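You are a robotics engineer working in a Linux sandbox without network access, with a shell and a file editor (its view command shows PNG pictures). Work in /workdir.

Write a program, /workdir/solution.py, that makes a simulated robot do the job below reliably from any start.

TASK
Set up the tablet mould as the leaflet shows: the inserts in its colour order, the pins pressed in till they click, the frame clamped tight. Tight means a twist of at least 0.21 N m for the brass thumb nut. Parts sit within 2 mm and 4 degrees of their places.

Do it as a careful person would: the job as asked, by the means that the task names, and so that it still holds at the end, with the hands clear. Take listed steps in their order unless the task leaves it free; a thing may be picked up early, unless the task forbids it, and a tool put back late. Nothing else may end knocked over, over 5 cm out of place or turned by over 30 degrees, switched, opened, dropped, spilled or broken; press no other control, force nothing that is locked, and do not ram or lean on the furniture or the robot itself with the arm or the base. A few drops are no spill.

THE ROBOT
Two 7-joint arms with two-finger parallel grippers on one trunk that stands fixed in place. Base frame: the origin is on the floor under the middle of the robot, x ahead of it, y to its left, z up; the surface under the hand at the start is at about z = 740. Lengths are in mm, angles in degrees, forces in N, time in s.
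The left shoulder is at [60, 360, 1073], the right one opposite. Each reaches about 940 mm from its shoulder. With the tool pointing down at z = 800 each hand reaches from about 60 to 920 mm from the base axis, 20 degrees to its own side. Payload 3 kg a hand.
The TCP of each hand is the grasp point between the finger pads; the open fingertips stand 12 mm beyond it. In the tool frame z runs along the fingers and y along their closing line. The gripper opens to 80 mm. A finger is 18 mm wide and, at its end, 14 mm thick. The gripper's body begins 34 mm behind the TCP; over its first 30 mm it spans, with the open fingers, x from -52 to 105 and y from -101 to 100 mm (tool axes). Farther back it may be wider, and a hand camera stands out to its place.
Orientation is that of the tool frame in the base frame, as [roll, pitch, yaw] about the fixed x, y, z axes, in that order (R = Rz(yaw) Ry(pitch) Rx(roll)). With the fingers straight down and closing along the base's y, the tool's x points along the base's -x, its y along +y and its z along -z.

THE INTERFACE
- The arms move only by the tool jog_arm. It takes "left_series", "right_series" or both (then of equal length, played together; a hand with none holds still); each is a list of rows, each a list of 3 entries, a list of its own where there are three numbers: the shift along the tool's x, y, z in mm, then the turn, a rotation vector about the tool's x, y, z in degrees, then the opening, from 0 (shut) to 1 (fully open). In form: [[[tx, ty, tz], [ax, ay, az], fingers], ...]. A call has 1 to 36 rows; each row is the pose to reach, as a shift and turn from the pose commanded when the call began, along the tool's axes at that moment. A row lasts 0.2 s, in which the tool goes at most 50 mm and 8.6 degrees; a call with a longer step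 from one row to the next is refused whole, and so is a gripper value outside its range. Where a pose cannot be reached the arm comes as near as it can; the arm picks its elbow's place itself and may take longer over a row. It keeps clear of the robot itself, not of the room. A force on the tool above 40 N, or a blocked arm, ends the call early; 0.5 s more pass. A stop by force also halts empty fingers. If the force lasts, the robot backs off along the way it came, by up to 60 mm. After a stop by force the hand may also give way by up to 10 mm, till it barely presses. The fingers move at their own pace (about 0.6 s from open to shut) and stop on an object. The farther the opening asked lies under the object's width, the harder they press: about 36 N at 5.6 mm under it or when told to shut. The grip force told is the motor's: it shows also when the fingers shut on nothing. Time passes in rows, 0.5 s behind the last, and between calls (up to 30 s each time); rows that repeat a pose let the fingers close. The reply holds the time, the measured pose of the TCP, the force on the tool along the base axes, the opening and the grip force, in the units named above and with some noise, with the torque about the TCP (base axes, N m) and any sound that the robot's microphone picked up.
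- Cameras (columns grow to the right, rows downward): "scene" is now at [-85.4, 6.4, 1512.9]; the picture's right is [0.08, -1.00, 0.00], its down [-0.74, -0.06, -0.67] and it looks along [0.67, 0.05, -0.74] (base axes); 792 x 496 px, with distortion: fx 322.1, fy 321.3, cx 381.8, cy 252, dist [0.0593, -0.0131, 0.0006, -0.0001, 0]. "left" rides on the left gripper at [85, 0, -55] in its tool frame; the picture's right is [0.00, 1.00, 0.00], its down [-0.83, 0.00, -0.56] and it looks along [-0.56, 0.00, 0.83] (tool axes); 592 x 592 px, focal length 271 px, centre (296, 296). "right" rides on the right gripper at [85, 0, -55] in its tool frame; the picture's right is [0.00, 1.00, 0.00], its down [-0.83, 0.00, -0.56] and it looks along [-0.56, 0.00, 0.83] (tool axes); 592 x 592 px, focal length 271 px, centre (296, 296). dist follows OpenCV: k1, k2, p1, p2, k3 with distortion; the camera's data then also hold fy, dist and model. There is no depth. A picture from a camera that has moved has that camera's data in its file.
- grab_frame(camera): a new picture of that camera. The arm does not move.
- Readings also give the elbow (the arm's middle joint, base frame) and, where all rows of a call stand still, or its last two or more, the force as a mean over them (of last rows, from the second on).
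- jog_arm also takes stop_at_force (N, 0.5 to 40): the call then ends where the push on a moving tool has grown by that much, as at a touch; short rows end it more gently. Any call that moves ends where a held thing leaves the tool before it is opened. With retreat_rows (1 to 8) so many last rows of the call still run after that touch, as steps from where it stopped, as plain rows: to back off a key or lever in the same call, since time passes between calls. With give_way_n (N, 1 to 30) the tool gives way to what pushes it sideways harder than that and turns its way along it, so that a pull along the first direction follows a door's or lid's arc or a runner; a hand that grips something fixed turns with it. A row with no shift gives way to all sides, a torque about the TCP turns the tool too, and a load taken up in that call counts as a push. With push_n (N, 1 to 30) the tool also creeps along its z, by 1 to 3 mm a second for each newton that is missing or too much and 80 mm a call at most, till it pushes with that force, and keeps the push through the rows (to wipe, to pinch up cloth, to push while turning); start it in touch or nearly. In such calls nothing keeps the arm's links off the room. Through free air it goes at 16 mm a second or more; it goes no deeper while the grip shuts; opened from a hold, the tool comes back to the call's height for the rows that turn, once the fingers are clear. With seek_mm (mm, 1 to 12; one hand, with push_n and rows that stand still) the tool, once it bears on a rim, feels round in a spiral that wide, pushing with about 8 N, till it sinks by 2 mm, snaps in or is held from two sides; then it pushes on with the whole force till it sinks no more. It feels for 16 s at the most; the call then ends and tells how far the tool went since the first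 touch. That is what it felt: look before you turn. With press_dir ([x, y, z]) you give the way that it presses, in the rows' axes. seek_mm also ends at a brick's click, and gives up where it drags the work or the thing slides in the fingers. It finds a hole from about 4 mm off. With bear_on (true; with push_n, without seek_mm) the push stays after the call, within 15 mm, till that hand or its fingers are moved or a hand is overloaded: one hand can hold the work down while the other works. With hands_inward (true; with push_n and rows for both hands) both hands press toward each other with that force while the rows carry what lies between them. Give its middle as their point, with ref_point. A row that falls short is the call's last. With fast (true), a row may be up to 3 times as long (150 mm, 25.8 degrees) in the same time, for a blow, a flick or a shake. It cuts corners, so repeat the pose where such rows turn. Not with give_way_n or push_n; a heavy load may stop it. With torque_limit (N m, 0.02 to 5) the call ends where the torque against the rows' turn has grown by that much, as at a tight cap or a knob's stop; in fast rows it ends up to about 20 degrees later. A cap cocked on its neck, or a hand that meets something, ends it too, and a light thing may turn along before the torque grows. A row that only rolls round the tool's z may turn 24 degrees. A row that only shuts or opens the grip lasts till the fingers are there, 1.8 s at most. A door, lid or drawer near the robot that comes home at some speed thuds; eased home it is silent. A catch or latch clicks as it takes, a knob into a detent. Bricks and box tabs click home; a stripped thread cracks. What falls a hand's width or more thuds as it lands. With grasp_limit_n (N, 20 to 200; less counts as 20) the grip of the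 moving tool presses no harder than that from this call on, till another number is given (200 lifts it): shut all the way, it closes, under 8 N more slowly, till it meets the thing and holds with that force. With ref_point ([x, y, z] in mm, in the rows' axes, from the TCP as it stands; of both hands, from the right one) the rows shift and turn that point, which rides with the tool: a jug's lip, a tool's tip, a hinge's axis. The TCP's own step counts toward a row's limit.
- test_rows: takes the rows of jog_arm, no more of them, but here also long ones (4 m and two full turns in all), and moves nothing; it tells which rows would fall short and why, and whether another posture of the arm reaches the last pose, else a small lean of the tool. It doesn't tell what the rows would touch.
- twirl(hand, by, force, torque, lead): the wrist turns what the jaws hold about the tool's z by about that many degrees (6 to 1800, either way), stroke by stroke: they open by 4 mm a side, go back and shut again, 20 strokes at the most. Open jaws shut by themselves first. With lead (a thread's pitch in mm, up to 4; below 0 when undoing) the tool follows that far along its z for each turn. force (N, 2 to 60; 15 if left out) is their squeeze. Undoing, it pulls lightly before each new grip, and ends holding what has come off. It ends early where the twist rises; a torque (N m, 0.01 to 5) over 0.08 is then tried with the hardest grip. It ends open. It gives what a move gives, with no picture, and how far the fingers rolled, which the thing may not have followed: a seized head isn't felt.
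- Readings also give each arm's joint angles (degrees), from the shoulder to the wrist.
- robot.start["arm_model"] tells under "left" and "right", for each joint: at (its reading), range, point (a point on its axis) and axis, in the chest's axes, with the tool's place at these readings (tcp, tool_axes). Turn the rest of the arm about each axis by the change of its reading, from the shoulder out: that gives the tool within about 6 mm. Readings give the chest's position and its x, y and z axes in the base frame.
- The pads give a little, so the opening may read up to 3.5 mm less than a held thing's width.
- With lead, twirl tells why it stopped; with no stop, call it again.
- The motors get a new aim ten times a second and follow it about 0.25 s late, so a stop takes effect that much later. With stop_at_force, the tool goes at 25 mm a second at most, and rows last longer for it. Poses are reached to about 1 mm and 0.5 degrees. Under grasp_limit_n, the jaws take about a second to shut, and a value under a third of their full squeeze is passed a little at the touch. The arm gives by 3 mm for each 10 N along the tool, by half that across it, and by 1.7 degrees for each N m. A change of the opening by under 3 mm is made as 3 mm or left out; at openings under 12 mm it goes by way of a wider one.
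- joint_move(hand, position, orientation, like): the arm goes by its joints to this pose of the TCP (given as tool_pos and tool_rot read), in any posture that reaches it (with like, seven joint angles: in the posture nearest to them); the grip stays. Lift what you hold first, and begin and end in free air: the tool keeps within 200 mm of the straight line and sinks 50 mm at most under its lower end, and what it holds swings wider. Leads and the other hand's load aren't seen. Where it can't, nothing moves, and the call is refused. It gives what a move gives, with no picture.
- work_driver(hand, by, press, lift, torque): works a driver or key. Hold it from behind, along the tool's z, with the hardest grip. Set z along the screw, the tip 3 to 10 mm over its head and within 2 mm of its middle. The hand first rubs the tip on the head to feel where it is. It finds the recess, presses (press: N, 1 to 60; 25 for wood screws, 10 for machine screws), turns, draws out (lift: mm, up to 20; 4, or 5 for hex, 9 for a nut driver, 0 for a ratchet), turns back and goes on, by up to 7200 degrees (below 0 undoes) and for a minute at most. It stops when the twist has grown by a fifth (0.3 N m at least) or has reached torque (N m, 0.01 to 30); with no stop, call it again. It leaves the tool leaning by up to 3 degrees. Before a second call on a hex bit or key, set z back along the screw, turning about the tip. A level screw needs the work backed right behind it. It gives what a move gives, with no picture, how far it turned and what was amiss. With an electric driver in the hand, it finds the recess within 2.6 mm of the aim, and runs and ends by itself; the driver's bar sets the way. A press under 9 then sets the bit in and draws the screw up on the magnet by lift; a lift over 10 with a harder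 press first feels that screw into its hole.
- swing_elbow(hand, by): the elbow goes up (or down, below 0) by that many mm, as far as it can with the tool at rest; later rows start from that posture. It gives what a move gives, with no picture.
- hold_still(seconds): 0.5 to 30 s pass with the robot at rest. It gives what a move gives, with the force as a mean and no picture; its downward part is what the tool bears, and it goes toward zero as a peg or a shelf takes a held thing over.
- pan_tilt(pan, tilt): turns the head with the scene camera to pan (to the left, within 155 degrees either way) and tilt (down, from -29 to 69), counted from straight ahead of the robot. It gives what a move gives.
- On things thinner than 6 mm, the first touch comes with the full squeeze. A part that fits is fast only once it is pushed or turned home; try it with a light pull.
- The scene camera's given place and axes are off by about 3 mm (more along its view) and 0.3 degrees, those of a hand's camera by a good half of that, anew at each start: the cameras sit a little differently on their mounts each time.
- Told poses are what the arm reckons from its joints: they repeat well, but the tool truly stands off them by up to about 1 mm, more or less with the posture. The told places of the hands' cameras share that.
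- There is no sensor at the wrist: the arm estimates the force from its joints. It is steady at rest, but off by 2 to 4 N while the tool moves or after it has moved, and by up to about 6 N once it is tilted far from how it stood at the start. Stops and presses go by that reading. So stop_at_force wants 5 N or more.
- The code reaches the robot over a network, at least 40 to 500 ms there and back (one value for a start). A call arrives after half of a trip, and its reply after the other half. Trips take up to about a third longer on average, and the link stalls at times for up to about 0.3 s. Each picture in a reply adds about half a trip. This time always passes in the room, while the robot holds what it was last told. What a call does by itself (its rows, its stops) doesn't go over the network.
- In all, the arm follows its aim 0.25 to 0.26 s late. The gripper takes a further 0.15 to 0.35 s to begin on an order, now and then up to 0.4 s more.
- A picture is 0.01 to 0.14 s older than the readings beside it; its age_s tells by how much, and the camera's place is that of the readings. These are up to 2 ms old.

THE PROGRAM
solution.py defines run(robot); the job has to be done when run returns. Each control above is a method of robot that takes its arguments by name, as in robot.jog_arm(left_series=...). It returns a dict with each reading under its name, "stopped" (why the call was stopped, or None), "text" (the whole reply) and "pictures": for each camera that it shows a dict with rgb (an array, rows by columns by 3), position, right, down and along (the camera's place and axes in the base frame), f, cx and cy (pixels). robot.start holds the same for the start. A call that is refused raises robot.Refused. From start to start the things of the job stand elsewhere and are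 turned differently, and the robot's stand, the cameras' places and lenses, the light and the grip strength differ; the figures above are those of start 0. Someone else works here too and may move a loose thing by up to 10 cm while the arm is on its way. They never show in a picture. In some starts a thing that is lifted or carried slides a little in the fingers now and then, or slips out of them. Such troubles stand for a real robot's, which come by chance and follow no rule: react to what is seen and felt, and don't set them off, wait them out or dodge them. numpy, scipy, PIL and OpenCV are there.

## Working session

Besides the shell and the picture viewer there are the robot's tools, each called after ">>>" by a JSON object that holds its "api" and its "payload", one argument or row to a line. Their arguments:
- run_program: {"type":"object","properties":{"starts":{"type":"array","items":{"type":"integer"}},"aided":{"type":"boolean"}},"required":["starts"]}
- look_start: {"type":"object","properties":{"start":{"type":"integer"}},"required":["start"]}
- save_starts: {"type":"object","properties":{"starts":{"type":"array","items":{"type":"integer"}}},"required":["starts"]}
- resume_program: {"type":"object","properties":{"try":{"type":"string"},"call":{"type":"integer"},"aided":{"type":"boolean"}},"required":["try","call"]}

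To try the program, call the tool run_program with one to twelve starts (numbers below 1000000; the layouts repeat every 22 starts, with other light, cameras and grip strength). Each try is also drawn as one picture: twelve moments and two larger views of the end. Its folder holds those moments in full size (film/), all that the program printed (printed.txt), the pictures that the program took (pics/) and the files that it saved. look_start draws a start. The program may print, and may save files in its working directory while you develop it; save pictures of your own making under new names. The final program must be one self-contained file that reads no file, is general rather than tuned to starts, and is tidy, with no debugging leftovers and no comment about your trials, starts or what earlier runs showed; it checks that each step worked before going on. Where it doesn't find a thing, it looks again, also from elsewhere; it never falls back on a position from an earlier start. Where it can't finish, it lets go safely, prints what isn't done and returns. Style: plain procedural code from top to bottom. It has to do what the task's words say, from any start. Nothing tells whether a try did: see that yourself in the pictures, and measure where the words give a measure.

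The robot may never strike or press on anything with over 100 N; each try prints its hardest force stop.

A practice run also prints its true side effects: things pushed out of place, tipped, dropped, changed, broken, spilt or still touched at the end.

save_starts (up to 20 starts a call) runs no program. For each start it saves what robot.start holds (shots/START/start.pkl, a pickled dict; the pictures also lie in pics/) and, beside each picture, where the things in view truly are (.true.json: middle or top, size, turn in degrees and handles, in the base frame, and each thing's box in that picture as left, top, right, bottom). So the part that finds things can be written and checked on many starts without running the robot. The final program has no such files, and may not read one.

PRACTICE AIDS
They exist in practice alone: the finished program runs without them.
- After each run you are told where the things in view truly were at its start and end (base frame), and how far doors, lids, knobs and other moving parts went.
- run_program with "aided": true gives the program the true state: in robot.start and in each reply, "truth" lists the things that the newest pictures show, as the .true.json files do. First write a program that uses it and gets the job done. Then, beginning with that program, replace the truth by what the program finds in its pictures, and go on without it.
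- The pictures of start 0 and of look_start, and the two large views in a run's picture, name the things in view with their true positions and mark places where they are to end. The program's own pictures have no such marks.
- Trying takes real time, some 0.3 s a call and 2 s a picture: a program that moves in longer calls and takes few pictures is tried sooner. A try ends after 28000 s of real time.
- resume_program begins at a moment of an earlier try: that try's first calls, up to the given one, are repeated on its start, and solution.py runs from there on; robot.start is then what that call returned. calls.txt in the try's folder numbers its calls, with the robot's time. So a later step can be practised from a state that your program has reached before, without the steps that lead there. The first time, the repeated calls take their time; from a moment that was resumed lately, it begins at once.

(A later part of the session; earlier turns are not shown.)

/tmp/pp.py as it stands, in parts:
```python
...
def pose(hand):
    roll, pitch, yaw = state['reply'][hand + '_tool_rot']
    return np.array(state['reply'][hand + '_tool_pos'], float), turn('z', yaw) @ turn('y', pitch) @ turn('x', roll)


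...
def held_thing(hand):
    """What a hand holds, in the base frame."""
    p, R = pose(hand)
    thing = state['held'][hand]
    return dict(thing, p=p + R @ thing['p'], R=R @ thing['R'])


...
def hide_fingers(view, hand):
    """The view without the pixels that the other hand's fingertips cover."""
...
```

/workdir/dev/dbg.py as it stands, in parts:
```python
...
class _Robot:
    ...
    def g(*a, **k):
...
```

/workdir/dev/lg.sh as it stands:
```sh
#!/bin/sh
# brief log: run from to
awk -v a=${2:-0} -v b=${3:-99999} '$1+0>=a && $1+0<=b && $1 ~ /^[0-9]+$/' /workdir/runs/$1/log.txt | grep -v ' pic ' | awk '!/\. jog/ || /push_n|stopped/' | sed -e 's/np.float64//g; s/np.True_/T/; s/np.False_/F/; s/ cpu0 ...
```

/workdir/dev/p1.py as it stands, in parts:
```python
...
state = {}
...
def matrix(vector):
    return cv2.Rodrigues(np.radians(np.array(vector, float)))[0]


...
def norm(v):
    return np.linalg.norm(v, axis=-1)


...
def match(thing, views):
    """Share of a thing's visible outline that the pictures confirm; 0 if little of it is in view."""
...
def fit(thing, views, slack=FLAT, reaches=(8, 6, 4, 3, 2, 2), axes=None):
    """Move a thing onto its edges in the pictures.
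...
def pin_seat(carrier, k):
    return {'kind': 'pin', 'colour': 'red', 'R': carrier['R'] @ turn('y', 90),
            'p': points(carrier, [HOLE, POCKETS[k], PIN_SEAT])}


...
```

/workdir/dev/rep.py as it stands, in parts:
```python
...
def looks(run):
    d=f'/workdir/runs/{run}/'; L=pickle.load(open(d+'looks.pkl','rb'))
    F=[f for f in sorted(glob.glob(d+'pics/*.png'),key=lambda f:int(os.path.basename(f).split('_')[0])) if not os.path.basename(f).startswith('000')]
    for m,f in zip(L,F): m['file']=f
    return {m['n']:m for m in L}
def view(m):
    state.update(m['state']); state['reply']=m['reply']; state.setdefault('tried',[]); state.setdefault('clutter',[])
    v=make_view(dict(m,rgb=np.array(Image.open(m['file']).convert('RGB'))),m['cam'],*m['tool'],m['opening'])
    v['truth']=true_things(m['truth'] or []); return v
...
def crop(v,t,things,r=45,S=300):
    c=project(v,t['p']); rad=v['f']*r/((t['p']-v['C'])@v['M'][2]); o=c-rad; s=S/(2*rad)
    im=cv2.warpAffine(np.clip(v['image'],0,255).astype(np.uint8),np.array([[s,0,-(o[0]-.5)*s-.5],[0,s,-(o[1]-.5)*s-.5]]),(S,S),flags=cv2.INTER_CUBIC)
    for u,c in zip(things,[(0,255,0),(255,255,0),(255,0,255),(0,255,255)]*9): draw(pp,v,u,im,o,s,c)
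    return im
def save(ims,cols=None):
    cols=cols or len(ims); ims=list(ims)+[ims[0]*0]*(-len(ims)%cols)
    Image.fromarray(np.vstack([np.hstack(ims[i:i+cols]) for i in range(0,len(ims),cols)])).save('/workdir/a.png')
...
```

```bash
cd /workdir; W=215 dev/lg.sh 025_start35 330 640 | grep -v -E "locate|test_rows|joi|lead|free_hands|survey|take $|line_up $|close_look \(" | sed "s/{'push_n': 25, 'seek_mm': 4}//; s/, array(.*//" | head -90
```

```text
 330 435.5 = inspect insert[810.4 45.3 762.1] h0 s-1 m0.90 ERR[ 0.4 -0.7 -0.9] dy0.3 tilt0
 330 435.5 set_pin 
 337 445.7 = close_look pin[ 732.2 -167.1 744.6] h-147 s-6 m0.85 ERR[ 0.2 -1.1 -1.4] tilt84
 338 445.7 = choose right [ 726.3 -171. 754.6] cost 6.3 st (7, 0, 0) op 25 tilt 7 yaw 33 direct
 346 456.5 hand_over 
 350 463.8 = measure_hold ('pin[692.9 -8.5 874.8] h-91 s-60 m0.82 ERR[-0.1 -0.5 -0.2] tilt32'
 358 474.6 = measure_hold ('pin[693.1 -8.6 875. ] h-91 s-60 m0.88 ERR[ 0.1 0.4 -0. ] tilt32'
 363 482.4 = measure_hold ('pin[824.8 249.1 827.3] h151 s-89 m0.90 ERR[-0.2 -0.9 0.3] tilt2'
 363 482.4 = line_up [824.9 250.7 794.4]
 365 488.6 . jog l 6 [825.4 250.7 793.8] y-49.3 t31.2 F [-0.9 0.2 2.7] w 14.1  {'went': [0.5, -0.5, -8.8], 'heard': 'snap'}  6 (left hand): it sank and bears again, or is held from two si
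 367 491.4 press_pin (0,)
 373 496.1 = inspect pin[826.2 249.5 770.9] h-159 s-90 m0.60 ERR[ 0.2 -0.5 -1.1] tilt0
 373 496.1 set_pin 
 380 506.8 = close_look pin[608.4 88.4 746.1] h52 s-5 m0.90 ERR[ 0.4 -0.6 0.1] tilt84
 381 506.8 = choose right [612.7 93.9 753. ] cost 3.5 st (7, 0, 0) op 25 tilt 0 yaw 52 direct
 389 517.4 hand_over 
 393 526.6 = measure_hold ('pin[694.4 -13.5 878.7] h-90 s-53 m0.97 ERR[ 0.4 -3.5 0.7] tilt27'
 401 537.6 = measure_hold ('pin[693.3 -6.2 875.9] h-90 s-53 m0.77 ERR[-0.7 3.8 -2.1] tilt27'
 406 546.1 = measure_hold ('pin[826.7 181.1 826.7] h165 s-90 m0.82 ERR[-4.3 2.1 0.7] tilt10'
 406 546.1 = line_up [830.9 178. 792.9]
 410 554.4 . jog l 6 [832.9 177.2 797.8] y-38.5 t30.3 F [-1.5 -0.8 2.7] w 14.1  {'went': [1.6, -1.0, -5.9]}  6 (left hand): it sank and bears again, or is held from two sides
 412 556.8 press_pin (1,)
 418 561.4 = inspect pin[826.4 181. 773. ] h158 s-89 m0.30 ERR[-2.6 -0. -5. ] tilt6
 418 561.4 !! press_pin RuntimeError('a pin does not stand in its hole')
 426 572.0 set_pin 
 434 590.5 = close_look pin[ 727.9 -244.1 744.6] h-172 s-6 m0.76 ERR[-0.1 -1.1 -1.4] tilt84
 435 590.5 = choose right [ 720.9 -245.1 754.6] cost 6.4 st (7, 0, 0) op 25 tilt 7 yaw 8 direct
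 443 601.9 hand_over 
 447 609.7 = measure_hold ('pin[694.6 -7.3 875.9] h-91 s-60 m0.85 ERR[-0.4 1.7 -1.1] tilt32'
 455 620.2 = measure_hold ('pin[693.8 -7.4 875.9] h-90 s-60 m0.89 ERR[-0.2 1.6 -1.1] tilt32'
 460 627.6 = measure_hold ('pin[826.5 181.3 826.4] h146 s-90 m0.92 ERR[-0.5 0.3 -0.6] tilt2'
 460 627.6 = line_up [825.8 182.4 794.6]
 463 644.4 . jog l 6 [816.2 178.6 818.8] y-59.4 t30.6 F [0. 0.8 6.2] w 14.1  {'went': [-10.2, -2.9, -0.5]} 
 467 646.8 = measure_hold ('pin[826.7 181.7 827.1] h162 s-90 m0.86 ERR[-0.3 0.7 0.1] tilt4'
 467 646.8 = line_up [825.4 182.4 794.8]
 471 666.1 . jog l 6 [817. 179.4 818.6] y-61.6 t31.4 F [0.6 0.6 8.3] w 14.1  {'went': [-7.0, -5.5, -0.5]} 
 475 668.4 = measure_hold ('pin[826.2 181.7 827. ] h142 s-89 m0.75 ERR[ 0.2 1.7 -0. ] tilt5'
 475 668.4 = line_up [825.5 182.7 795.1]
 479 691.4 . jog l 6 [832.4 180.6 805.2] y-61.3 t30.4 F [-0.1 -1.4 2.2] w 14.1  {'went': [4.8, 1.9, -15.3]}  6 (left hand): it sank and bears again, or is held from two sides
 483 693.7 = measure_hold ('pin[828.9 175.1 829.7] h-53 s-87 m0.93 ERR[ 2.9 -4.9 -0.3] tilt2'
 486 695.8 = measure_hold ('pin[826.3 181.8 827.8] h122 s-89 m0.93 ERR[ 2.3 -5.2 -0.2] tilt1'
 486 695.8 = line_up [823.2 186.4 792.6] cpu1.1
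 490 717.1 . jog l 6 [815.8 201.3 810.9] y-59.5 t30.4 F [-1.3 2.5 8. ] w 14.1  {'went': [-5.1, 7.3, -4.6]} 
 494 719.4 = measure_hold ('pin[823.9 186. 826.8] h121 s-80 m0.88 ERR[-1.1 1. -1.2] tilt1'
 497 722.3 = measure_hold ('pin[826.3 180.1 825.9] h-74 s-89 m0.87 ERR[-1.7 0.1 -1.1] tilt9'
 497 722.3 = line_up [822.4 183.1 794.3] cpu1.8
 499 738.9 . jog l 6 [833.2 180.4 806. ] y-33.1 t36.3 F [-1. -0.1 2.3] w 14.1  {'went': [4.3, 1.2, -13.3]}  6 (left hand): it sank and bears again, or is held from two sides
 500 740.1 !! set_pin RuntimeError('the pin does not find its hole')
 502 741.9 lay_down 
 516 763.0 set_pin 
 524 783.5 = close_look pin[767.3 -91.5 743.9] h157 s-8 m0.84 ERR[ 1.3 -0.5 -2.1] tilt84
 525 783.5 = choose right [763.4 -90. 755.2] cost 23.8 st (4, 0, 0) op 20 tilt 14 yaw -11 direct cpu1.7
 534 798.2 hand_over 
 538 807.2 = measure_hold ('pin[694.4 -8.1 870.7] h-90 s-57 m0.90 ERR[ 0.4 1.9 -1.3] tilt35'
 546 817.5 = measure_hold ('pin[694.3 -8.4 870.5] h-89 s-56 m0.82 ERR[ 0.3 2.6 -0.5] tilt35'
 551 825.0 = measure_hold ('pin[826.1 180.7 827. ] h164 s-90 m0.86 ERR[-1.9 1.7 1. ] tilt1'
 551 825.0 = line_up [825.6 182.2 795.4]
 555 847.0 . jog l 6 [826.2 182. 805.6] y-59.9 t30.0 F [ 0.5 -2.1 7.2] w 14.1  {'went': [-0.4, 0.0, -3.5]} 
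 559 849.3 = measure_hold ('pin[830. 175.6 830.1] h-78 s-88 m0.81 ERR[ 1. -1.4 -0.9] tilt4'
 562 851.2 = measure_hold ('pin[826.7 180.8 826.9] h149 s-90 m0.78 ERR[ 0.7 -2.2 -0.1] tilt2'
 562 851.2 = line_up [822.5 186.2 793. ] cpu1.4
 565 861.5 . jog l 6 [822.7 193.6 801.5] y-58.3 t31.4 F [0.5 0.5 2.7] w 14.4  {'went': [1.3, 4.1, -10.7]}  6 (left hand): it sank and bears again, or is held from two sides
 569 864.0 = measure_hold ('pin[830.9 174.6 828.6] h-46 s-87 m0.88 ERR[ 2.9 -6.4 -2.4] tilt12'
 572 865.9 = measure_hold ('pin[826.6 180.1 826.2] h108 s-90 m0.89 ERR[ 3.6 -5.9 -2.8] tilt9'
 572 865.9 = line_up [819.4 192.8 792.4] cpu1.0
 575 886.8 . jog l 6 [817.6 189. 799.7] y-58.7 t25.9 F [-2.5 -2.3 6.8] w 14.4  {'went': [-4.6, 1.0, -4.5]} 
 579 889.2 = measure_hold ('pin[824.9 183.3 831.8] h-60 s-76 m0.83 ERR[ 0.9 -0.7 -0.2] tilt19'
 582 891.2 = measure_hold ('pin[826.5 181.4 826.2] h-106 s-90 m0.84 ERR[-0.5 -0.6 -0.8] tilt4'
 582 891.2 = line_up [823.1 186.4 790.2] cpu1.0
 586 899.6 . jog l 6 [819.3 193.1 795.1] y-58.3 t12.5 F [-0.4 -0.3 3.2] w 14.1  {'went': [-0.8, 0.1, -13.2]}  6 (left hand): it sank and bears again, or is held from two sides
 588 902.0 press_pin (1,)
 594 906.7 = inspect pin[826.4 181.2 772. ] h55 s-70 m0.11 ERR[22.4 -1.8 7. ] tilt84
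 594 906.7 !! press_pin RuntimeError('a pin does not stand in its hole')
 602 917.8 set_pin 
 611 944.4 = close_look pin[710.8 409.2 745.1] h120 s-6 m0.71 ERR[ 0.8 -0.8 -0.9] tilt84
 612 944.4 = choose left [707.3 415.2 753. ] cost 27.7 st (7, 0, 0) op 25 tilt 0 yaw -60 RELAY cpu2.8
 620 958.4 lay_down 
 634 984.0 = close_look pin[620.9 -37.7 746.5] h89 s-6 m0.89 ERR[ 0.9 -0.7 0.5] tilt84
 635 984.0 = choose right [621. -30.8 753. ] cost 7.1 st (7, 0, 0) op 30 tilt 0 yaw 77 direct
```

```bash
cd /workdir; grep -n -A62 "^def fit" dev/p1.py; cat > /tmp/v.py <<'E'
exec(open('/workdir/dev/rep.py').read())
L=looks('025_start35'); ims=[]
for lo,hi in ((389,393),(393,401),(401,406)):
    ns=[n for n in L if lo<n<=hi]; vs=[view(L[n]) for n in ns]
    h=[k for k in state['held']][0]; est=held_thing(h)
    tr=[u for u in L[ns[-1]]['truth'] if 'pin' in u['name'] and u['centre'][2]>800]; print(ns,h,est['p'],est['R'][:,0],tr[0]['centre'],tr[0]['tilt'],tr[0].get('handles'))
    ims+=[crop(v,est,[est],40,240) for v in vs]
ns=[n for n in L if 412<n<=418]; vs=[view(L[n]) for n in ns]; s=pin_seat(state['carrier'],1)
ims+=[crop(v,s,[s],40,240) for v in vs]
save(ims,4)
E
python3 /tmp/v.py
```

```text
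344:def fit(thing, views, slack=FLAT, reaches=(8, 6, 4, 3, 2, 2), axes=None):
345-    """Move a thing onto its edges in the pictures.
346-
347-    slack tells how far it may be off along and about the axes given, or else the upright axes
348-    that head as it does; reaches how many pixels away each round looks for the edges.
349-    """
350-    thing, moved = dict(thing), np.zeros(6)
351-    axes = turn('z', heading(thing['R'][:, 0])) if axes is None else axes
352-    strictness = np.kron(np.eye(2), thing['R'].T @ axes) / slack
353-    stiffness = strictness @ strictness.T
354-    for reach in reaches:
355-        H, g = stiffness.copy(), -stiffness @ moved
356-        for view in views:
357-            if thing['kind'] == 'pin':
358-                slant, clear = stem_slant(thing, view)
359-                J = np.append(np.zeros(3), np.cross(*pin_axes(thing, view)) @ thing['R'])
360-                H += np.outer(J, J) * clear / 8000
361-                g += J * slant * clear / 8000
362-            found = probe(thing, view, reach, rough=thing['kind'] != 'pin')
363-            if not found or len(found[0]) == 0:
364-                continue
365-            P, normal, fall, _ = found
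366-            offsets = np.arange(-reach, reach + 0.01, 0.5)
367-            weights = np.maximum(fall * np.exp(-0.5 * (offsets / reach) ** 2), 1e-6)
368-            best = offsets[weights.argmax(1)]
369-            weights = np.maximum(fall, 1e-6) ** 3 * (abs(offsets - best[:, None]) <= 1)
370-            gap = weights @ offsets / weights.sum(1)
371-            trust = np.clip(fall.max(1), 0, 1) ** 2 / (1 + (2 * gap / reach) ** 2) ** 2 / 4
372-            d = (P - view['C']) @ view['M'].T
373-            pull = np.column_stack([normal, -(normal * d[:, :2]).sum(1) / d[:, 2]]) * view['f'] / d[:, 2:]
374-            pull = pull @ view['M'] @ thing['R']
375-            J = np.hstack([pull, np.radians(np.cross((P - thing['p']) @ thing['R'], pull))])
376-            H += J.T @ (J * trust[:, None])
377-            g += J.T @ (gap * trust)
378-        step = np.linalg.solve(H, g)
379-        moved += step
380-        thing['p'] = thing['p'] + thing['R'] @ step[:3]
381-        thing['R'] = thing['R'] @ matrix(step[3:])
382-    thing['match'] = match(thing, views)
383-    return thing
384-
385-
386-def best_of(things):
387-    return max(things, key=lambda thing: thing['match'], default=None)
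388-
389-
390-def scan(thing, view, yaws, size=256, cell=3.0):
391-    """The likeliest places of a large thing around where it is given, by correlating edge directions."""
392-    z = thing['p'][2] + SIZE[thing['kind']][2] / 2
393-    span = (np.arange(size) - size // 2) * cell
394-    uv = project(view, grid(thing['p'][0] + span, thing['p'][1] + span, [z])[:, :, 0])
395-    free = cv2.erode(sample(view['free'], uv), np.ones((3, 3))) > 0.9
396-    if thing['kind'] == 'carrier' and not thing['framed']:
397-        free &= cv2.erode(sample(channel(view, 'light'), uv), np.ones((5, 5))) > 55
398-    spectra, places = {}, []
399-    for yaw in yaws:
400-        total = 0
401-        turned = dict(thing, R=turn('z', yaw))
402-        kernels = {}
403-        for (A, B), name, signed in edges(turned, view):
404-            a, b = ((on_plane(view, project(view, P), z) - thing['p'])[:, :2] / cell for P in (A, B))
405-            at = np.round(np.linspace(a, b, 8, endpoint=False)).astype(int) % size
406-            along = (b - a) @ [1, 1j]
[392, 393] right [694.3 -10.7 877.8] [ 0.  -0.5 -0.9] [694.0, -10.0, 878.0] 27 None
[400, 401] left [693.3 -13.5 878.7] [-0.  -0.6 -0.8] [694.0, -10.0, 878.0] 27 None
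[406] left [826.7 181.1 826.8] [-0.  0. -1.] [831.0, 179.0, 826.0] 10 None
```

View /workdir/a.png

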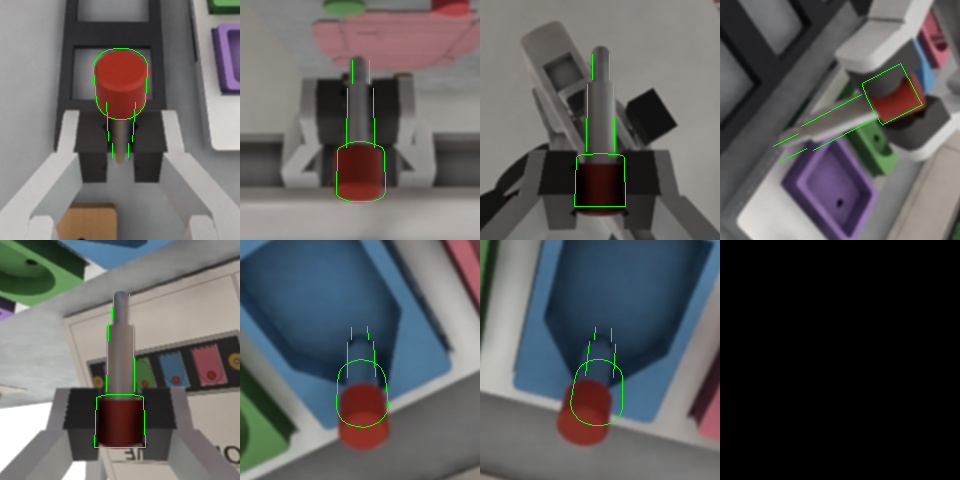

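```bash
cd /workdir; cat > /tmp/v.py <<'E'
exec(open('/workdir/dev/rep.py').read())
def case(run,n1,n2,verbose=False):
    L=looks(run); vs=[view(L[n]) for n in (n1,n2)]
    h=[k for k in state['held']][0]; est=held_thing(h); vs[1]=hide_fingers(vs[1],h); p,R=pose(h)
    tr=[u for u in L[n2]['truth'] if 'pin' in u['name'] and u['centre'][2]>800][0]
    print(tr['centre'],tr['tilt'])
    ims=[]
    for x,z,sw in itertools.product((-3,0,3),(-3,0,3),(-14,-7,0,7,14)):
        S=matrix(sw*R[:,1]); f=fit(dict(est,p=p+S@(est['p']-p)+R@[x,0,z],R=S@est['R']),vs,(6,.7,6,.7,12,.7),axes=R)
        ims.append(f)
    ims.sort(key=lambda f:-f['match']); last=[]
    for f in ims:
        if all(norm(f['p']-g['p'])>1 or norm(f['R'][:,0]-g['R'][:,0])>0.03 for g in last):
            last.append(f); print(f['p'],round(np.degrees(np.arccos(-f['R'][2,0]))),round(f['match'],2),[round(match(f,[v]),2) for v in vs])
            if len(last)>5: break
    save([crop(v,est,[f],40,300) for v in vs for f in last[:3]],3)
case('025_start35',400,401)
E
python3 /tmp/v.py; grep -n -A48 "^def pin_axes" dev/p1.py | head -120
```

```text
[694.0, -10.0, 878.0] 27
[693.3  -9.2 877.4] 28 0.79 [np.float32(0.71), np.float32(0.97)]
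[693.3  -9.2 877.4] 29 0.78 [np.float32(0.71), np.float32(0.94)]
[693.3 -10.6 878.4] 27 0.77 [np.float32(0.69), np.float32(0.93)]
[693.3  -6.  875.8] 38 0.76 [np.float32(0.7), np.float32(0.89)]
[693.3 -11.9 879.4] 27 0.76 [np.float32(0.7), np.float32(0.88)]
[693.3 -12.9 880.4] 28 0.74 [np.float32(0.74), np.float32(0.74)]
233:def pin_axes(pin, view):
234-    side = np.cross(view['C'] - pin['p'], pin['R'][:, 0])
235-    return pin['R'][:, 0], side / norm(side)
236-
237-
238-def stem_slant(pin, view):
239-    """The angle between a pin's axis and the streaks of light on its stem, and how clear they are."""
240-    axis, side = pin_axes(pin, view)
241-    slant, clear = 0.0, 1.0
242-    for start, end, radius in PIN_STEM:
243-        at = grid(np.arange(start, end, 0.5), np.arange(-radius - 1, radius + 1.1, 0.5))
244-        uv = project(view, pin['p'] + at @ np.array([axis, side]))
245-        along, across = np.gradient(sample(channel(view, 'light'), uv))
246-        seen = (sample(view['free'], uv) > 0.9) & (sample(channel(view, 'red'), uv) < 8)
247-        weight = seen * across / (np.hypot(along, across) + 4) * (abs(along) < 0.6 * abs(across) + 1)
248-        slant, clear = slant - (weight * along).sum(), clear + (weight * across).sum()
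249-    return np.degrees(slant / clear), clear
250-
251-
252-def edges(thing, view):
253-    """The edges that a thing shows: (starts, ends), channel, whether the channel falls outward."""
254-    kind = thing['kind']
255-    if kind == 'pad':
256-        return [((points(thing, PADS[:, 0]), points(thing, PADS[:, 1])), 'dark', True)]
257-    if kind == 'pin':
258-        axis, side = pin_axes(thing, view)
259-        lines = np.array([[thing['p'] + axis * s + side * r * sign for s in (a, b)]
260-                          for a, b, r in PIN_STEM for sign in (1, -1)])
261-        return [(hull_edges(view, points(thing, PIN_HEAD)), 'red', True),
262-                ((lines[:, 0], lines[:, 1]), 'light', False)]
263-    top = SIZE[kind][2] / 2
264-    if kind == 'frame':
265-        return [(wall_edges(thing, view, loop), 'dark', True) for loop in [OUTLINE[kind]] + WINDOWS]
266-    if kind == 'nut':
267-        facing = np.sign((view['C'] - thing['p']) @ thing['R'][:, 2])
268-        hole = points(thing, level(ring(4.1, 12), facing * top))
269-        return [(hull_edges(view, points(thing, NUT)), 'brass', True), (hull_edges(view, hole), 'dark', True)]
270-    if kind != 'carrier':
271-        shape = prism(OUTLINE[kind], -top, top) * thing.get('squash', 1)
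272-        return [(hull_edges(view, points(thing, shape)), thing['colour'], True)]
273-    if thing['framed']:
274-        frame = frame_seat(thing)
275-        A, B = wall_edges(frame, view, OUTLINE['frame'])
276-        upper = A[:, 2] > frame['p'][2]
277-        found = [((A[upper], B[upper]), 'dark', True)]
278-        found += [(wall_edges(frame, view, WINDOWS[k])[::-1], colour, True) for k, colour in thing['filled'].items()]
279-        studs = [prism(ring(4, 12, 0, y), STUD_TOP - 12, STUD_TOP) for k, y in enumerate(STUDS) if k not in thing['nuts']]
280-        return found + [(hull_edges(view, points(thing, stud)), 'light', True) for stud in studs]
281-    found = [(closed(points(thing, level(OUTLINE[kind], top))), 'light', True)]
```

View /workdir/a.png

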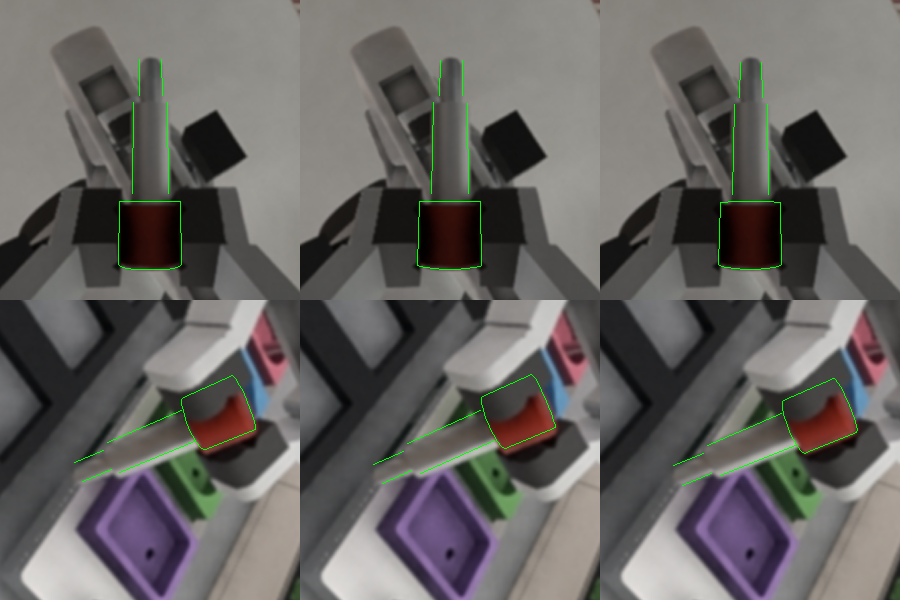

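```bash
cd /workdir/dev; wc -l p*.py dbg.py; cat p4.py
```

```text
  454 p1.py
  211 p2.py
  379 p3.py
  470 p4.py
  460 p5.py
   96 dbg.py
 2070 total


# ---------------------------------------------------------------- keeping track of the things

NEAR_FLAT = (50, 50, 1, 0.3, 0.3, 50)


def loose(kind, colour=None):
    return [thing for thing in state['loose'] if thing['kind'] == kind and colour in (None, thing['colour'])]


def forget(things):
    state['loose'] = [thing for thing in state['loose'] if not any(thing is other for other in things)]


def name_of(thing):
    return f"the {thing['colour'] or ''} {thing['kind']}".replace('  ', ' ')


def without_fitted(views):
    """The views without the pins and nuts that are already on the mould."""
    fitted = [part for part in seated_parts(state['carrier']) if part['kind'] in ('pin', 'nut')]
    return [masked(view, fitted) for view in views]


def calibrate(views):
    for hand in SIDE:
        own = [view for view in views if view['hand'] == hand]
        state['mount'][hand] = np.median([mount_error(view)[0] for view in own], 0)
        for view in own:
            view['C'] = view['C'] + view['R'] @ state['mount'][hand]


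def take_note(things):
    """Add these to the loose things, but none that is in doubt or would hang in the air. Gives the rest."""
    state['loose'] += [thing for thing in things if sure(thing)]
    account_for([state['carrier']] + state['loose'])
    doubtful = [thing for thing in things if not sure(thing) or headroom(height_map(thing)[1], solid(thing)) > 9]
    forget(doubtful)
    return doubtful


def survey(shift):
    """Find everything anew."""
    carrier = state['carrier']
    views = overview(shift)
    if not state['mount']:
        calibrate(views + state['first views'])
    seen = find_large(carrier, views)
    moved = sure(seen) and (not sure(carrier) or 12 < norm(seen['p'] - carrier['p']) < 150)
    if moved:
        carrier.update(seen)
    if not sure(carrier):
        raise RuntimeError('the carrier is not to be seen')
    views = without_fitted(views)
    found = [find_large(lying('block', carrier['p'] - [110, 290, 0], 0, 'wood'), views)]
    if not carrier['framed']:
        found.append(find_frame(carrier['p'] - [100, 0, 0], views))
    for colour in set(COLOURS) - set(carrier['filled'].values()):
        found += find_inserts(views, colour)[:1]
    map_surroundings(views)
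    state['loose'] = []
    state['leads'] = take_note(found + find_nuts(views) + find_pins(views))
    if 'span' not in state:
        state['span'] = span_of([carrier] + state['loose'])
    if moved:
        find_carrier()


def put_flat(thing, seen):
    thing.update(lying(thing['kind'], seen['p'], heading(seen['R'][:, 0]), thing['colour']), match=seen['match'])


def find_carrier():
    """Search for the carrier in close pictures of both its ends."""
    carrier, views = state['carrier'], []
    for y in (80, -80):
        place = points(carrier, [0, y, 0])
        hand = nearest_hand(place)
        park(OTHER[hand])
        views.append(look_at(hand, place, height=900))
    seen = find_large(carrier, views)
    if not sure(seen):
        raise RuntimeError('the carrier is not to be seen')
    put_flat(carrier, seen)


def locate(thing, views, least=0.0):
    """Bring the place of the carrier, the frame or the block up to date; tells whether it was seen there."""
    seen = fit(thing, views, NEAR_FLAT)
    if seen['match'] < 0.72:
        other = find_large(thing, views)
        if other['match'] > seen['match'] + 0.04 and norm(other['p'] - thing['p']) < 20:
            seen = fit(other, views, NEAR_FLAT)
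        elif other['match'] > seen['match'] + 0.1:
            return False
    if not sure(seen) or seen['match'] < least:
        return False
    put_flat(thing, seen)
    return True


def close_look(hand, thing):
    """Measure a thing and its large neighbours from two sides; gives the thing as it lies now, or None."""
    kind = thing['kind']
    park(OTHER[hand])
    views = without_fitted([look_at(hand, thing['p'], swing * SIDE[hand]) for swing in (35, -35)])
    for large in [state['carrier']] + loose('frame') + loose('block'):
        if large is not thing and norm(solid(large) - thing['p']).min() < 70:
            locate(large, views, 0.68)
    if kind == 'frame':
        found = [dict(thing) if locate(thing, views, 0.72) else find_frame(thing['p'], views)]
    elif kind == 'insert':
        found = [right_way(insert, views) for insert in find_inserts(views, thing['colour'])[:1]]
    elif kind == 'nut':
        found = find_nuts(views)
    else:
        found = [fit(pin, views, (5, 5, 5, 1, 10, 10), (3, 2, 2)) for pin in find_pins(views, thing['p'])]
    found = [seen for seen in found if sure(seen) and norm(seen['p'] - thing['p']) < 130]
    forget([thing] + [other for other in loose(kind) if any(norm(other['p'] - seen['p']) < 25 for seen in found)])
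    take_note(found)
    found = [seen for seen in loose(kind) if any(seen is other for other in found)]
    return min(found, key=lambda seen: norm(seen['p'] - thing['p']), default=None)


def follow_leads(kind, colour):
    """Look closely at doubtful sightings until one of them is the thing wanted."""
    leads = [lead for lead in state['leads'] if (lead['kind'], lead['colour']) == (kind, colour)]
    for lead in sorted(leads, key=lambda lead: -lead['match'])[:3]:
        if close_look(nearest_hand(lead['p']), lead):
            return
    raise RuntimeError(f"{name_of({'kind': kind, 'colour': colour})} is not to be seen")


def check_hold(hand):
    if abs(state['reply'][hand + '_gripper_width'] - state['held'][hand]['width']) > 3:
        raise RuntimeError(f"{name_of(state['held'][hand])} has slipped")


def measure_hold(hand, views):
    """See how a thing sits in the fingers; it may have slid along the pads or swivelled between them."""
    check_hold(hand)
    p, R = pose(hand)
    thing = held_thing(hand)
    seen = fit(thing, views, (1.5, 0.7, 1.5, 0.7, 2, 0.7), (5, 4, 3, 2, 2), R)
    widest = 70 if seen['match'] < 0.8 and thing['kind'] in ('pin', 'nut') else 14
    starts = []
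    for x, z, swivel in itertools.product((-6, 0, 6), (-4, 2, 8), range(-widest, widest + 1, 14)):
        S = matrix(swivel * R[:, 1])
        starts.append(dict(thing, p=p + S @ (thing['p'] - p) + R @ [x, 0, z], R=S @ thing['R']))
    moved = best_of(fit(start, views, (6, 0.7, 6, 0.7, 12, 0.7), axes=R) for start in starts)
    hold(hand, moved if moved['match'] > seen['match'] + 0.08 else seen)


# ---------------------------------------------------------------- taking and laying down

LEANS = (0, 7, -7, 14, -14, 21, -21, 28, -28, 35, -35)
SKEWS = (0, 12, -12, 24, -24, 36, -36, 48, -48)
# Cost, play between a finger and the thing, margin around the fingers.
CARE = ((0, 8, 5), (3, 5, 3), (7, 3, 1.5), (12, 2, 0.5))
DETOUR = 25


def upward_axes(thing):
    """A thing's axes, so renamed that z points up."""
    if thing['kind'] == 'pin':
        return turn('z', heading(thing['R'][:, 0]))
    turns = [turn('x', angle) for angle in (0, 90, 180, 270)] + [turn('y', angle) for angle in (90, 270)]
    return max((thing['R'] @ S for S in turns), key=lambda axes: axes[2, 2])


def upright(thing):
    return thing['kind'] == 'pin' or thing['R'][2, 2] > 0.7


def grips(thing):
    """Ways to hold a thing: cost, point on it, yaw of the hand, width, and how far under
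    that point the fingers reach at best and at least."""
    kind = thing['kind']
    if kind == 'pin':
        stations = ((0, 7, 9), (1, 11, 9), (2, 4, 9), (5, 15, 9), (2, -3, 9), (3, -19, 15), (9, 19, 9))
        sides = [(cost + abs(skew) / 3, (x, 0, 0), skew, width, 5, 2)
                 for cost, x, width in stations for skew in SKEWS if abs(skew) < 30 or abs(x) < 12]
        return sides + [(6, (0, 0, 0), 90, 52, 5, 3)]
    if kind == 'frame':
        return [(abs(x) / 4 + abs(y) / 4, (x, y, 5), 0, 22, 8.5, 6) for x in (0, 9, -9, 18, -18) for y in (0, 68, -68)]
    axes = np.round(thing['R'].T @ upward_axes(thing))
    length, width, height = SIZE[kind] @ abs(axes)
    top = axes[:, 2] * height / 2
    if height > 20:
        return [(0, top, 90, length, 20, 17) if axes[2, 1] else (0, top, 0, width, 20, 17)]
    if kind == 'insert':
        return [(0, top, 0, width, 10, 7), (4, top, 90, length, 10, 7)]
    return [(0, top, yaw, width, *((12, 8) if upright(thing) else (13, 10))) for yaw in range(0, 180, 15)]


def in_fingers(thing, point, p, R):
    """Where a thing will be in the tool frame once the fingers have shut on a point of it."""
    axes = R.T @ thing['R']
    at = (points(thing, point) - p) @ R * [1, 0, 1]
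    if thing['kind'] == 'pin' and abs(axes[1, 0]) < 0.7:
        axes = matrix(swing_onto(axes[:, 0], axes[:, 0] * [1, 0, 1])) @ axes
    return dict(thing, p=at - axes @ point, R=axes, station=point)


def hand_for(thing, held):
    """The pose of a hand that brings what it holds to the pose of this thing."""
    R = thing['R'] @ held['R'].T
    return thing['p'] - R @ held['p'], R


def grasps(things, use):
    """Grasps that reach and room allow, the best first.

    use tells for a hand and its hold on the thing the cost and pose of putting it to use, or None.
    """
    options, ready = [], []
    for thing in things:
        room = height_map(thing)
        rolls = (0, 8, -8, 15, -15) if thing['kind'] == 'pin' else (0,)
        for style, flip, lean, roll, care in itertools.product(grips(thing), (0, 180), LEANS, rolls, CARE):
            options.append((style[0] + abs(lean) / 4 + abs(roll) / 2 + care[0], thing, room, style, flip, lean, roll, care))
    for n, (cost, thing, room, style, flip, lean, roll, care) in enumerate(sorted(options, key=lambda o: o[0])):
        while ready and ready[0][0] <= cost:
            yield heapq.heappop(ready)[-1]
        _, point, yaw, width, depth, least = style
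        base = upward_axes(thing)
        R = base @ attitude(yaw + flip, lean, roll)
        p = points(thing, point) - R @ [lean / 5, 0, 12]
        p += base[:, 2] * ((9 - abs(lean) / 5) * abs(np.sin(np.radians(lean))) - depth)
        hands = [hand for hand in SIDE if spare_reach(hand, p, R) > 4]
        opening = min(width + 2 * care[1] + (0.35 * abs(yaw) + yaw ** 2 / 280 if width < 20 else 0), 80)
        lift = max(0, 1 - finger_room(room, p, R, width, opening, care[2])) if hands else np.inf
        if depth - lift < least or not body_clear(room, p + lift * UP, R):
            continue
        p = p + lift * UP
        held = dict(in_fingers(thing, point, p, R), width=width)
        if thing['kind'] == 'pin' and yaw % 90 and headroom(room[0], p + solid(held) @ R.T) < -4:
            continue
        cost += 1.5 * lift + 10 * sum(norm(p - q) < 5 and norm(rotvec(R.T @ S)) < 6 for q, S in state['tried'])
        if not upright(thing) and thing['R'][2, 2] > -0.7:
            cost += 60 * max(0, held['R'][2, 2] + 0.45)
        for hand in hands:
            goal = use(hand, held) if upright(thing) else None
            total = cost + strain(hand, p, R) + (goal[0] if goal else DETOUR)
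            if total < np.inf:
                heapq.heappush(ready, (total, n, hand, {
                    'hand': hand, 'thing': thing, 'p': p, 'R': R, 'opening': opening, 'held': held,
                    'goal': goal and goal[1:], 'cost': total}))
    yield from (entry[-1] for entry in sorted(ready))


def choose(things, use):
    """The best grasp that the arm confirms."""
    for grasp in itertools.islice(grasps(things, use), 25):
        hand, p, R = grasp['hand'], grasp['p'], grasp['R']
        park(OTHER[hand])
        above = (at_height(p, TRANSIT), R)
        onward = [(at_height(grasp['goal'][0], TRANSIT), grasp['goal'][1]), grasp['goal']] if grasp['goal'] else []
        if in_reach(hand, above, (p, R), above, *onward):
            return grasp
    return None


def grip(hand, thing, station, size):
    """Shut the fingers on a point of a thing where it has this size. Inserts are soft."""
    width, soft = set_fingers(hand, 0), thing['kind'] == 'insert'
    if not size - (16 if soft else 3.6) < width < size + 2.5:
        raise RuntimeError(f'the fingers missed {name_of(thing)}')
    held = state['held'][hand] = dict(in_fingers(thing, station, *pose(hand)), width=width, size=size)
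    if soft:
        held['squash'] = np.where(abs(held['R'][1]) > 0.7, width / size, 1)


def take(grasp):
    hand, thing, p, R = grasp['hand'], grasp['thing'], grasp['p'], grasp['R']
    state['tried'].append((p, R))
    state['opening'][hand] = grasp['opening']
    travel(hand, p + 55 * UP, R)
    seen = fit(thing, [look(hand)], (5, 5, 0.7, 1, 1, 8) if thing['kind'] == 'pin' else (5, 5, 0.7, 0.3, 0.3, 5))
    if seen['match'] < SURE[thing['kind']] - 0.12 or norm(seen['p'] - thing['p']) > 6:
        raise RuntimeError(f'{name_of(thing)} has moved')
    S = turn('z', rotvec(seen['R'] @ thing['R'].T)[2])
    p, R = at_height(seen['p'] + S @ (p - thing['p']), p[2]), S @ R
    move(hand, (p + 22 * UP, R), step=15, within=EXACT)
    if not lower(hand, p, R):
        raise RuntimeError(f'something is in the way of {name_of(thing)}')
    grip(hand, dict(seen, p=at_height(seen['p'], thing['p'][2])), grasp['held']['station'], grasp['held']['width'])
    forget([thing])
    move(hand, (p + 12 * UP, R), step=4)
    rise(hand, p[2] + 28)
    check_hold(hand)
    state['tried'].pop()


def let_go(hand, play):
    set_fingers(hand, state['held'].pop(hand)['size'] + 2 * play)


def laying_lean(held):
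    """The lean of the hand at which what it holds comes down best on a bare table."""
    bare = np.full(MAP_SIZE, TABLE, np.float32)
    ways = []
    for lean in range(-55, 40, 2):
        R = attitude(0, lean)
        axes = R @ held['R']
        tilt = np.degrees(np.arcsin(abs(axes[2, 0])) if held['kind'] == 'pin' else np.arccos(min(abs(axes[2, 2]), 1)))
        p = np.array([600, 0, TABLE - (solid(held) @ R.T)[:, 2].min()])
        drop = max(0, 1 - finger_room([bare], p, R, held['width'], held['size'], 0), 7 - headroom(bare, p + HAND_BODY @ R.T))
        ways.append((tilt / 2 + drop + 30 * (tilt > 45) + 10 * (axes[2, 2] < 0 and held['kind'] != 'pin'), lean))
    return min(ways)[1]


def lay_down(hand, receiver):
    """Put what a hand holds on a free part of the table that the receiving hand reaches with ease."""
    held, room = state['held'][hand], height_map()
    clearance, lean, places = clearance_map(room), laying_lean(held), []
    for xy, yaw in itertools.product(grid(np.arange(440, 820, 30), np.arange(-400, 520, 30)).reshape(-1, 2), range(0, 360, 30)):
        if headroom(clearance, np.append(xy, 0)[None]) < 30:
            continue
        R = attitude(yaw, lean)
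        thing = dict(held, R=R @ held['R'], p=np.append(xy, 0))
        thing['p'][2] = TABLE - solid(thing)[:, 2].min()
        gap = headroom(clearance, solid(thing) * [1, 1, 0])
        p = thing['p'] - R @ held['p']
        drop = max(0.5, 1 - finger_room(room, p, R, held['width'], held['size'] + 10, 2),
                   7 - headroom(room[1], p + HAND_BODY @ R.T))
        if gap > 15 and drop < 35:
            cost = (strain(hand, p, R) + drop + max(0, 55 - gap) / 3 + norm(p - pose(hand)[0]) / 150
                    + max(0, 70 - spare_reach(receiver, thing['p'], DOWN)) / 4)
            places.append((cost, thing, p + drop * UP, R))
    park(OTHER[hand])
    for cost, thing, p, R in sorted(places, key=lambda place: place[0])[:20]:
        if cost < np.inf and in_reach(hand, (at_height(p, TRANSIT), R), (p, R)):
            travel(hand, p + 25 * UP, R)
            lower(hand, p, R, 7)
            let_go(hand, 5)
            move(hand, (p - 30 * R[:, 2] + 10 * UP, R), step=15)
            rise(hand)
            state['loose'].append(dict(thing, squash=1))
            return
    raise RuntimeError(f'there is no place to lay {name_of(held)} down')


def pass_on(giver, station, size, taker_pose):
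    """The other hand takes over what a hand offers, at a point where it has this size."""
    taker = OTHER[giver]
    state['opening'][taker] = min(size + 21, 80)
    p, R = taker_pose(held_thing(giver))
    travel(taker, p - 60 * R[:, 2], R)
    measure_hold(giver, [look(giver), hide_fingers(look(taker), giver)])
    thing = held_thing(giver)
    p, S = taker_pose(thing)
    if norm(rotvec(R.T @ S)) > 20:
        raise RuntimeError(f'{name_of(thing)} has turned in the fingers')
    move(taker, (p - 25 * S[:, 2], S), step=20, within=1.5)
    if not follow(taker, way(taker, [(p, S)], 5), stop_at_force=8) and norm(pose(taker)[0] - p) > 3:
        raise RuntimeError(f'the hands meet before {name_of(thing)} is reached')
    grip(taker, thing, station, size)
    let_go(giver, 10)
    p, R = pose(giver)
    move(giver, (p - 65 * R[:, 2], R), step=15)
    return taker


def meeting_place(giver, z):
    return np.array([state['carrier']['p'][0] - 115, 20 * SIDE[giver], z])


def turn_over(giver):
    """Pass a part that is upside down to the other hand, which faces the first and holds it crosswise."""
    held, taker = state['held'][giver], OTHER[giver]
    crosswise = held['R'].T @ np.cross(held['R'][:, 2], [0, 1, 0])
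    size = SIZE[held['kind']][int(abs(crosswise[1]) > 0.7)]
    station = np.array([0, 0, SIZE[held['kind']][2] / 2])

    def taker_pose(thing, flip):
        z, y = -thing['R'][:, 2], flip * thing['R'] @ crosswise / norm(crosswise)
        return points(thing, station) - 2 * z, np.column_stack([np.cross(y, z), y, z])

    ways = []
    for spin, flip in itertools.product(range(0, 360, 15), (1, -1)):
        thing = dict(held, p=meeting_place(giver, 910), R=turn('x', 90 * SIDE[giver]) @ turn('z', spin))
        poses = {giver: hand_for(thing, held), taker: taker_pose(thing, flip)}
        cost = sum(strain(hand, *poses[hand]) - poses[hand][1][2, 0] for hand in SIDE)
        ways.append((cost, spin, flip, poses))
    park(taker)
    for cost, _, flip, poses in sorted(ways)[:12]:
        if cost < np.inf and all(body_clear(height_map(), *poses[hand]) for hand in SIDE):
            p, R = poses[taker]
            if in_reach(giver, poses[giver]) and in_reach(taker, (p - 60 * R[:, 2], R)):
                travel(giver, *poses[giver])
                pass_on(giver, station, size, lambda thing: taker_pose(thing, flip))
                park(giver)
                return taker
    raise RuntimeError(f'{name_of(held)} cannot be turned over')


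def drag(thing):
    """Draw a thing out of a tight or far place by bearing on it with the shut fingers."""
    room = height_map(thing)
    clearance = clearance_map(room)
    shape, pin = solid(thing), thing['kind'] == 'pin'
    top = thing['p'] + 5.5 * UP if pin else at_height(thing['p'], shape[:, 2].max())
    shifts = []
    for angle, length in itertools.product(range(0, 360, 20), (30, 50, 70, 90)):
        shift = turn('z', angle + heading(thing['R'][:, 0]))[:, 0] * length
        if (not pin or abs(np.sin(np.radians(angle))) < 0.7) and all(
                headroom(room[0], shape + shift * t) > -2 for t in np.arange(1, 11) / 10):
            ease = (min(headroom(clearance, (shape + shift) * [1, 1, 0]), 60) - length / 8
                    + min(spare_reach(nearest_hand(top), top + shift, DOWN), 40))
            shifts.append((ease, shift))
    for _, shift in sorted(shifts, key=lambda pair: -pair[0])[:12]:
        for lean, yaw, hand in itertools.product(LEANS, range(0, 360, 15), SIDE):
            p, R = touch_pose(top, attitude(yaw, lean))
            if all(strain(hand, q, R) < 8 and body_clear(room, q, R) and finger_room(room, q, R, 0, 0, 1) > 0
                   for q in (p, p + shift / 2, p + shift)):
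                park(OTHER[hand])
                if in_reach(hand, (at_height(p, TRANSIT), R), (p, R), (p + shift, R)):
                    state['opening'][hand] = 0
                    travel(hand, p + 12 * UP, R)
                    push_down(hand, 6)
                    follow(hand, way(hand, [(pose(hand)[0] + shift, R)], 5), push_n=6, press_dir=(-UP @ R).tolist())
                    rise(hand)
                    thing['p'] = thing['p'] + shift
                    return
    raise RuntimeError(f'there is no way to take {name_of(thing)}')


def clear_around(thing):
    """Move aside the part of the job that hems a thing in, or else draw the thing out."""
    others = [other for other in state['loose'] if other is not thing and other['kind'] != 'block']
    for other in sorted(others, key=lambda other: norm(solid(other) - thing['p']).min()):
        if norm(solid(other) - thing['p']).min() < 55:
            other = close_look(nearest_hand(other['p']), other)
            grasp = other and choose([other], lambda hand, held: None)
            if grasp:
                take(grasp)
                lay_down(grasp['hand'], grasp['hand'])
                return
    drag(thing)


def fetch(kind, colour, use, able):
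    """Take a thing in such a way that it can be put to use, if need be by laying it down elsewhere first.

    able are the hands that can do so. Gives the hand that holds it.
    """
    for _ in range(6):
        for hand in SIDE:
            unwind(hand)
        if not loose(kind, colour):
            follow_leads(kind, colour)
        things = loose(kind, colour)
        first = next(grasps(things, use), {'thing': things[0], 'hand': nearest_hand(things[0]['p'])})
        thing = close_look(first['hand'], first['thing'])
        if not thing:
            raise RuntimeError(f"{name_of(first['thing'])} is no longer where it was")
        grasp = choose([thing], use)
        if not grasp:
            clear_around(thing)
            continue
        hand = grasp['hand']
        take(grasp)
        if grasp['goal']:
            return hand
        if kind != 'pin' and thing['R'][2, 2] < -0.7:
            hand = turn_over(hand)
        lay_down(hand, hand if hand in able else OTHER[hand])
    raise RuntimeError(f'no useful grip on {name_of(thing)} was found')
```

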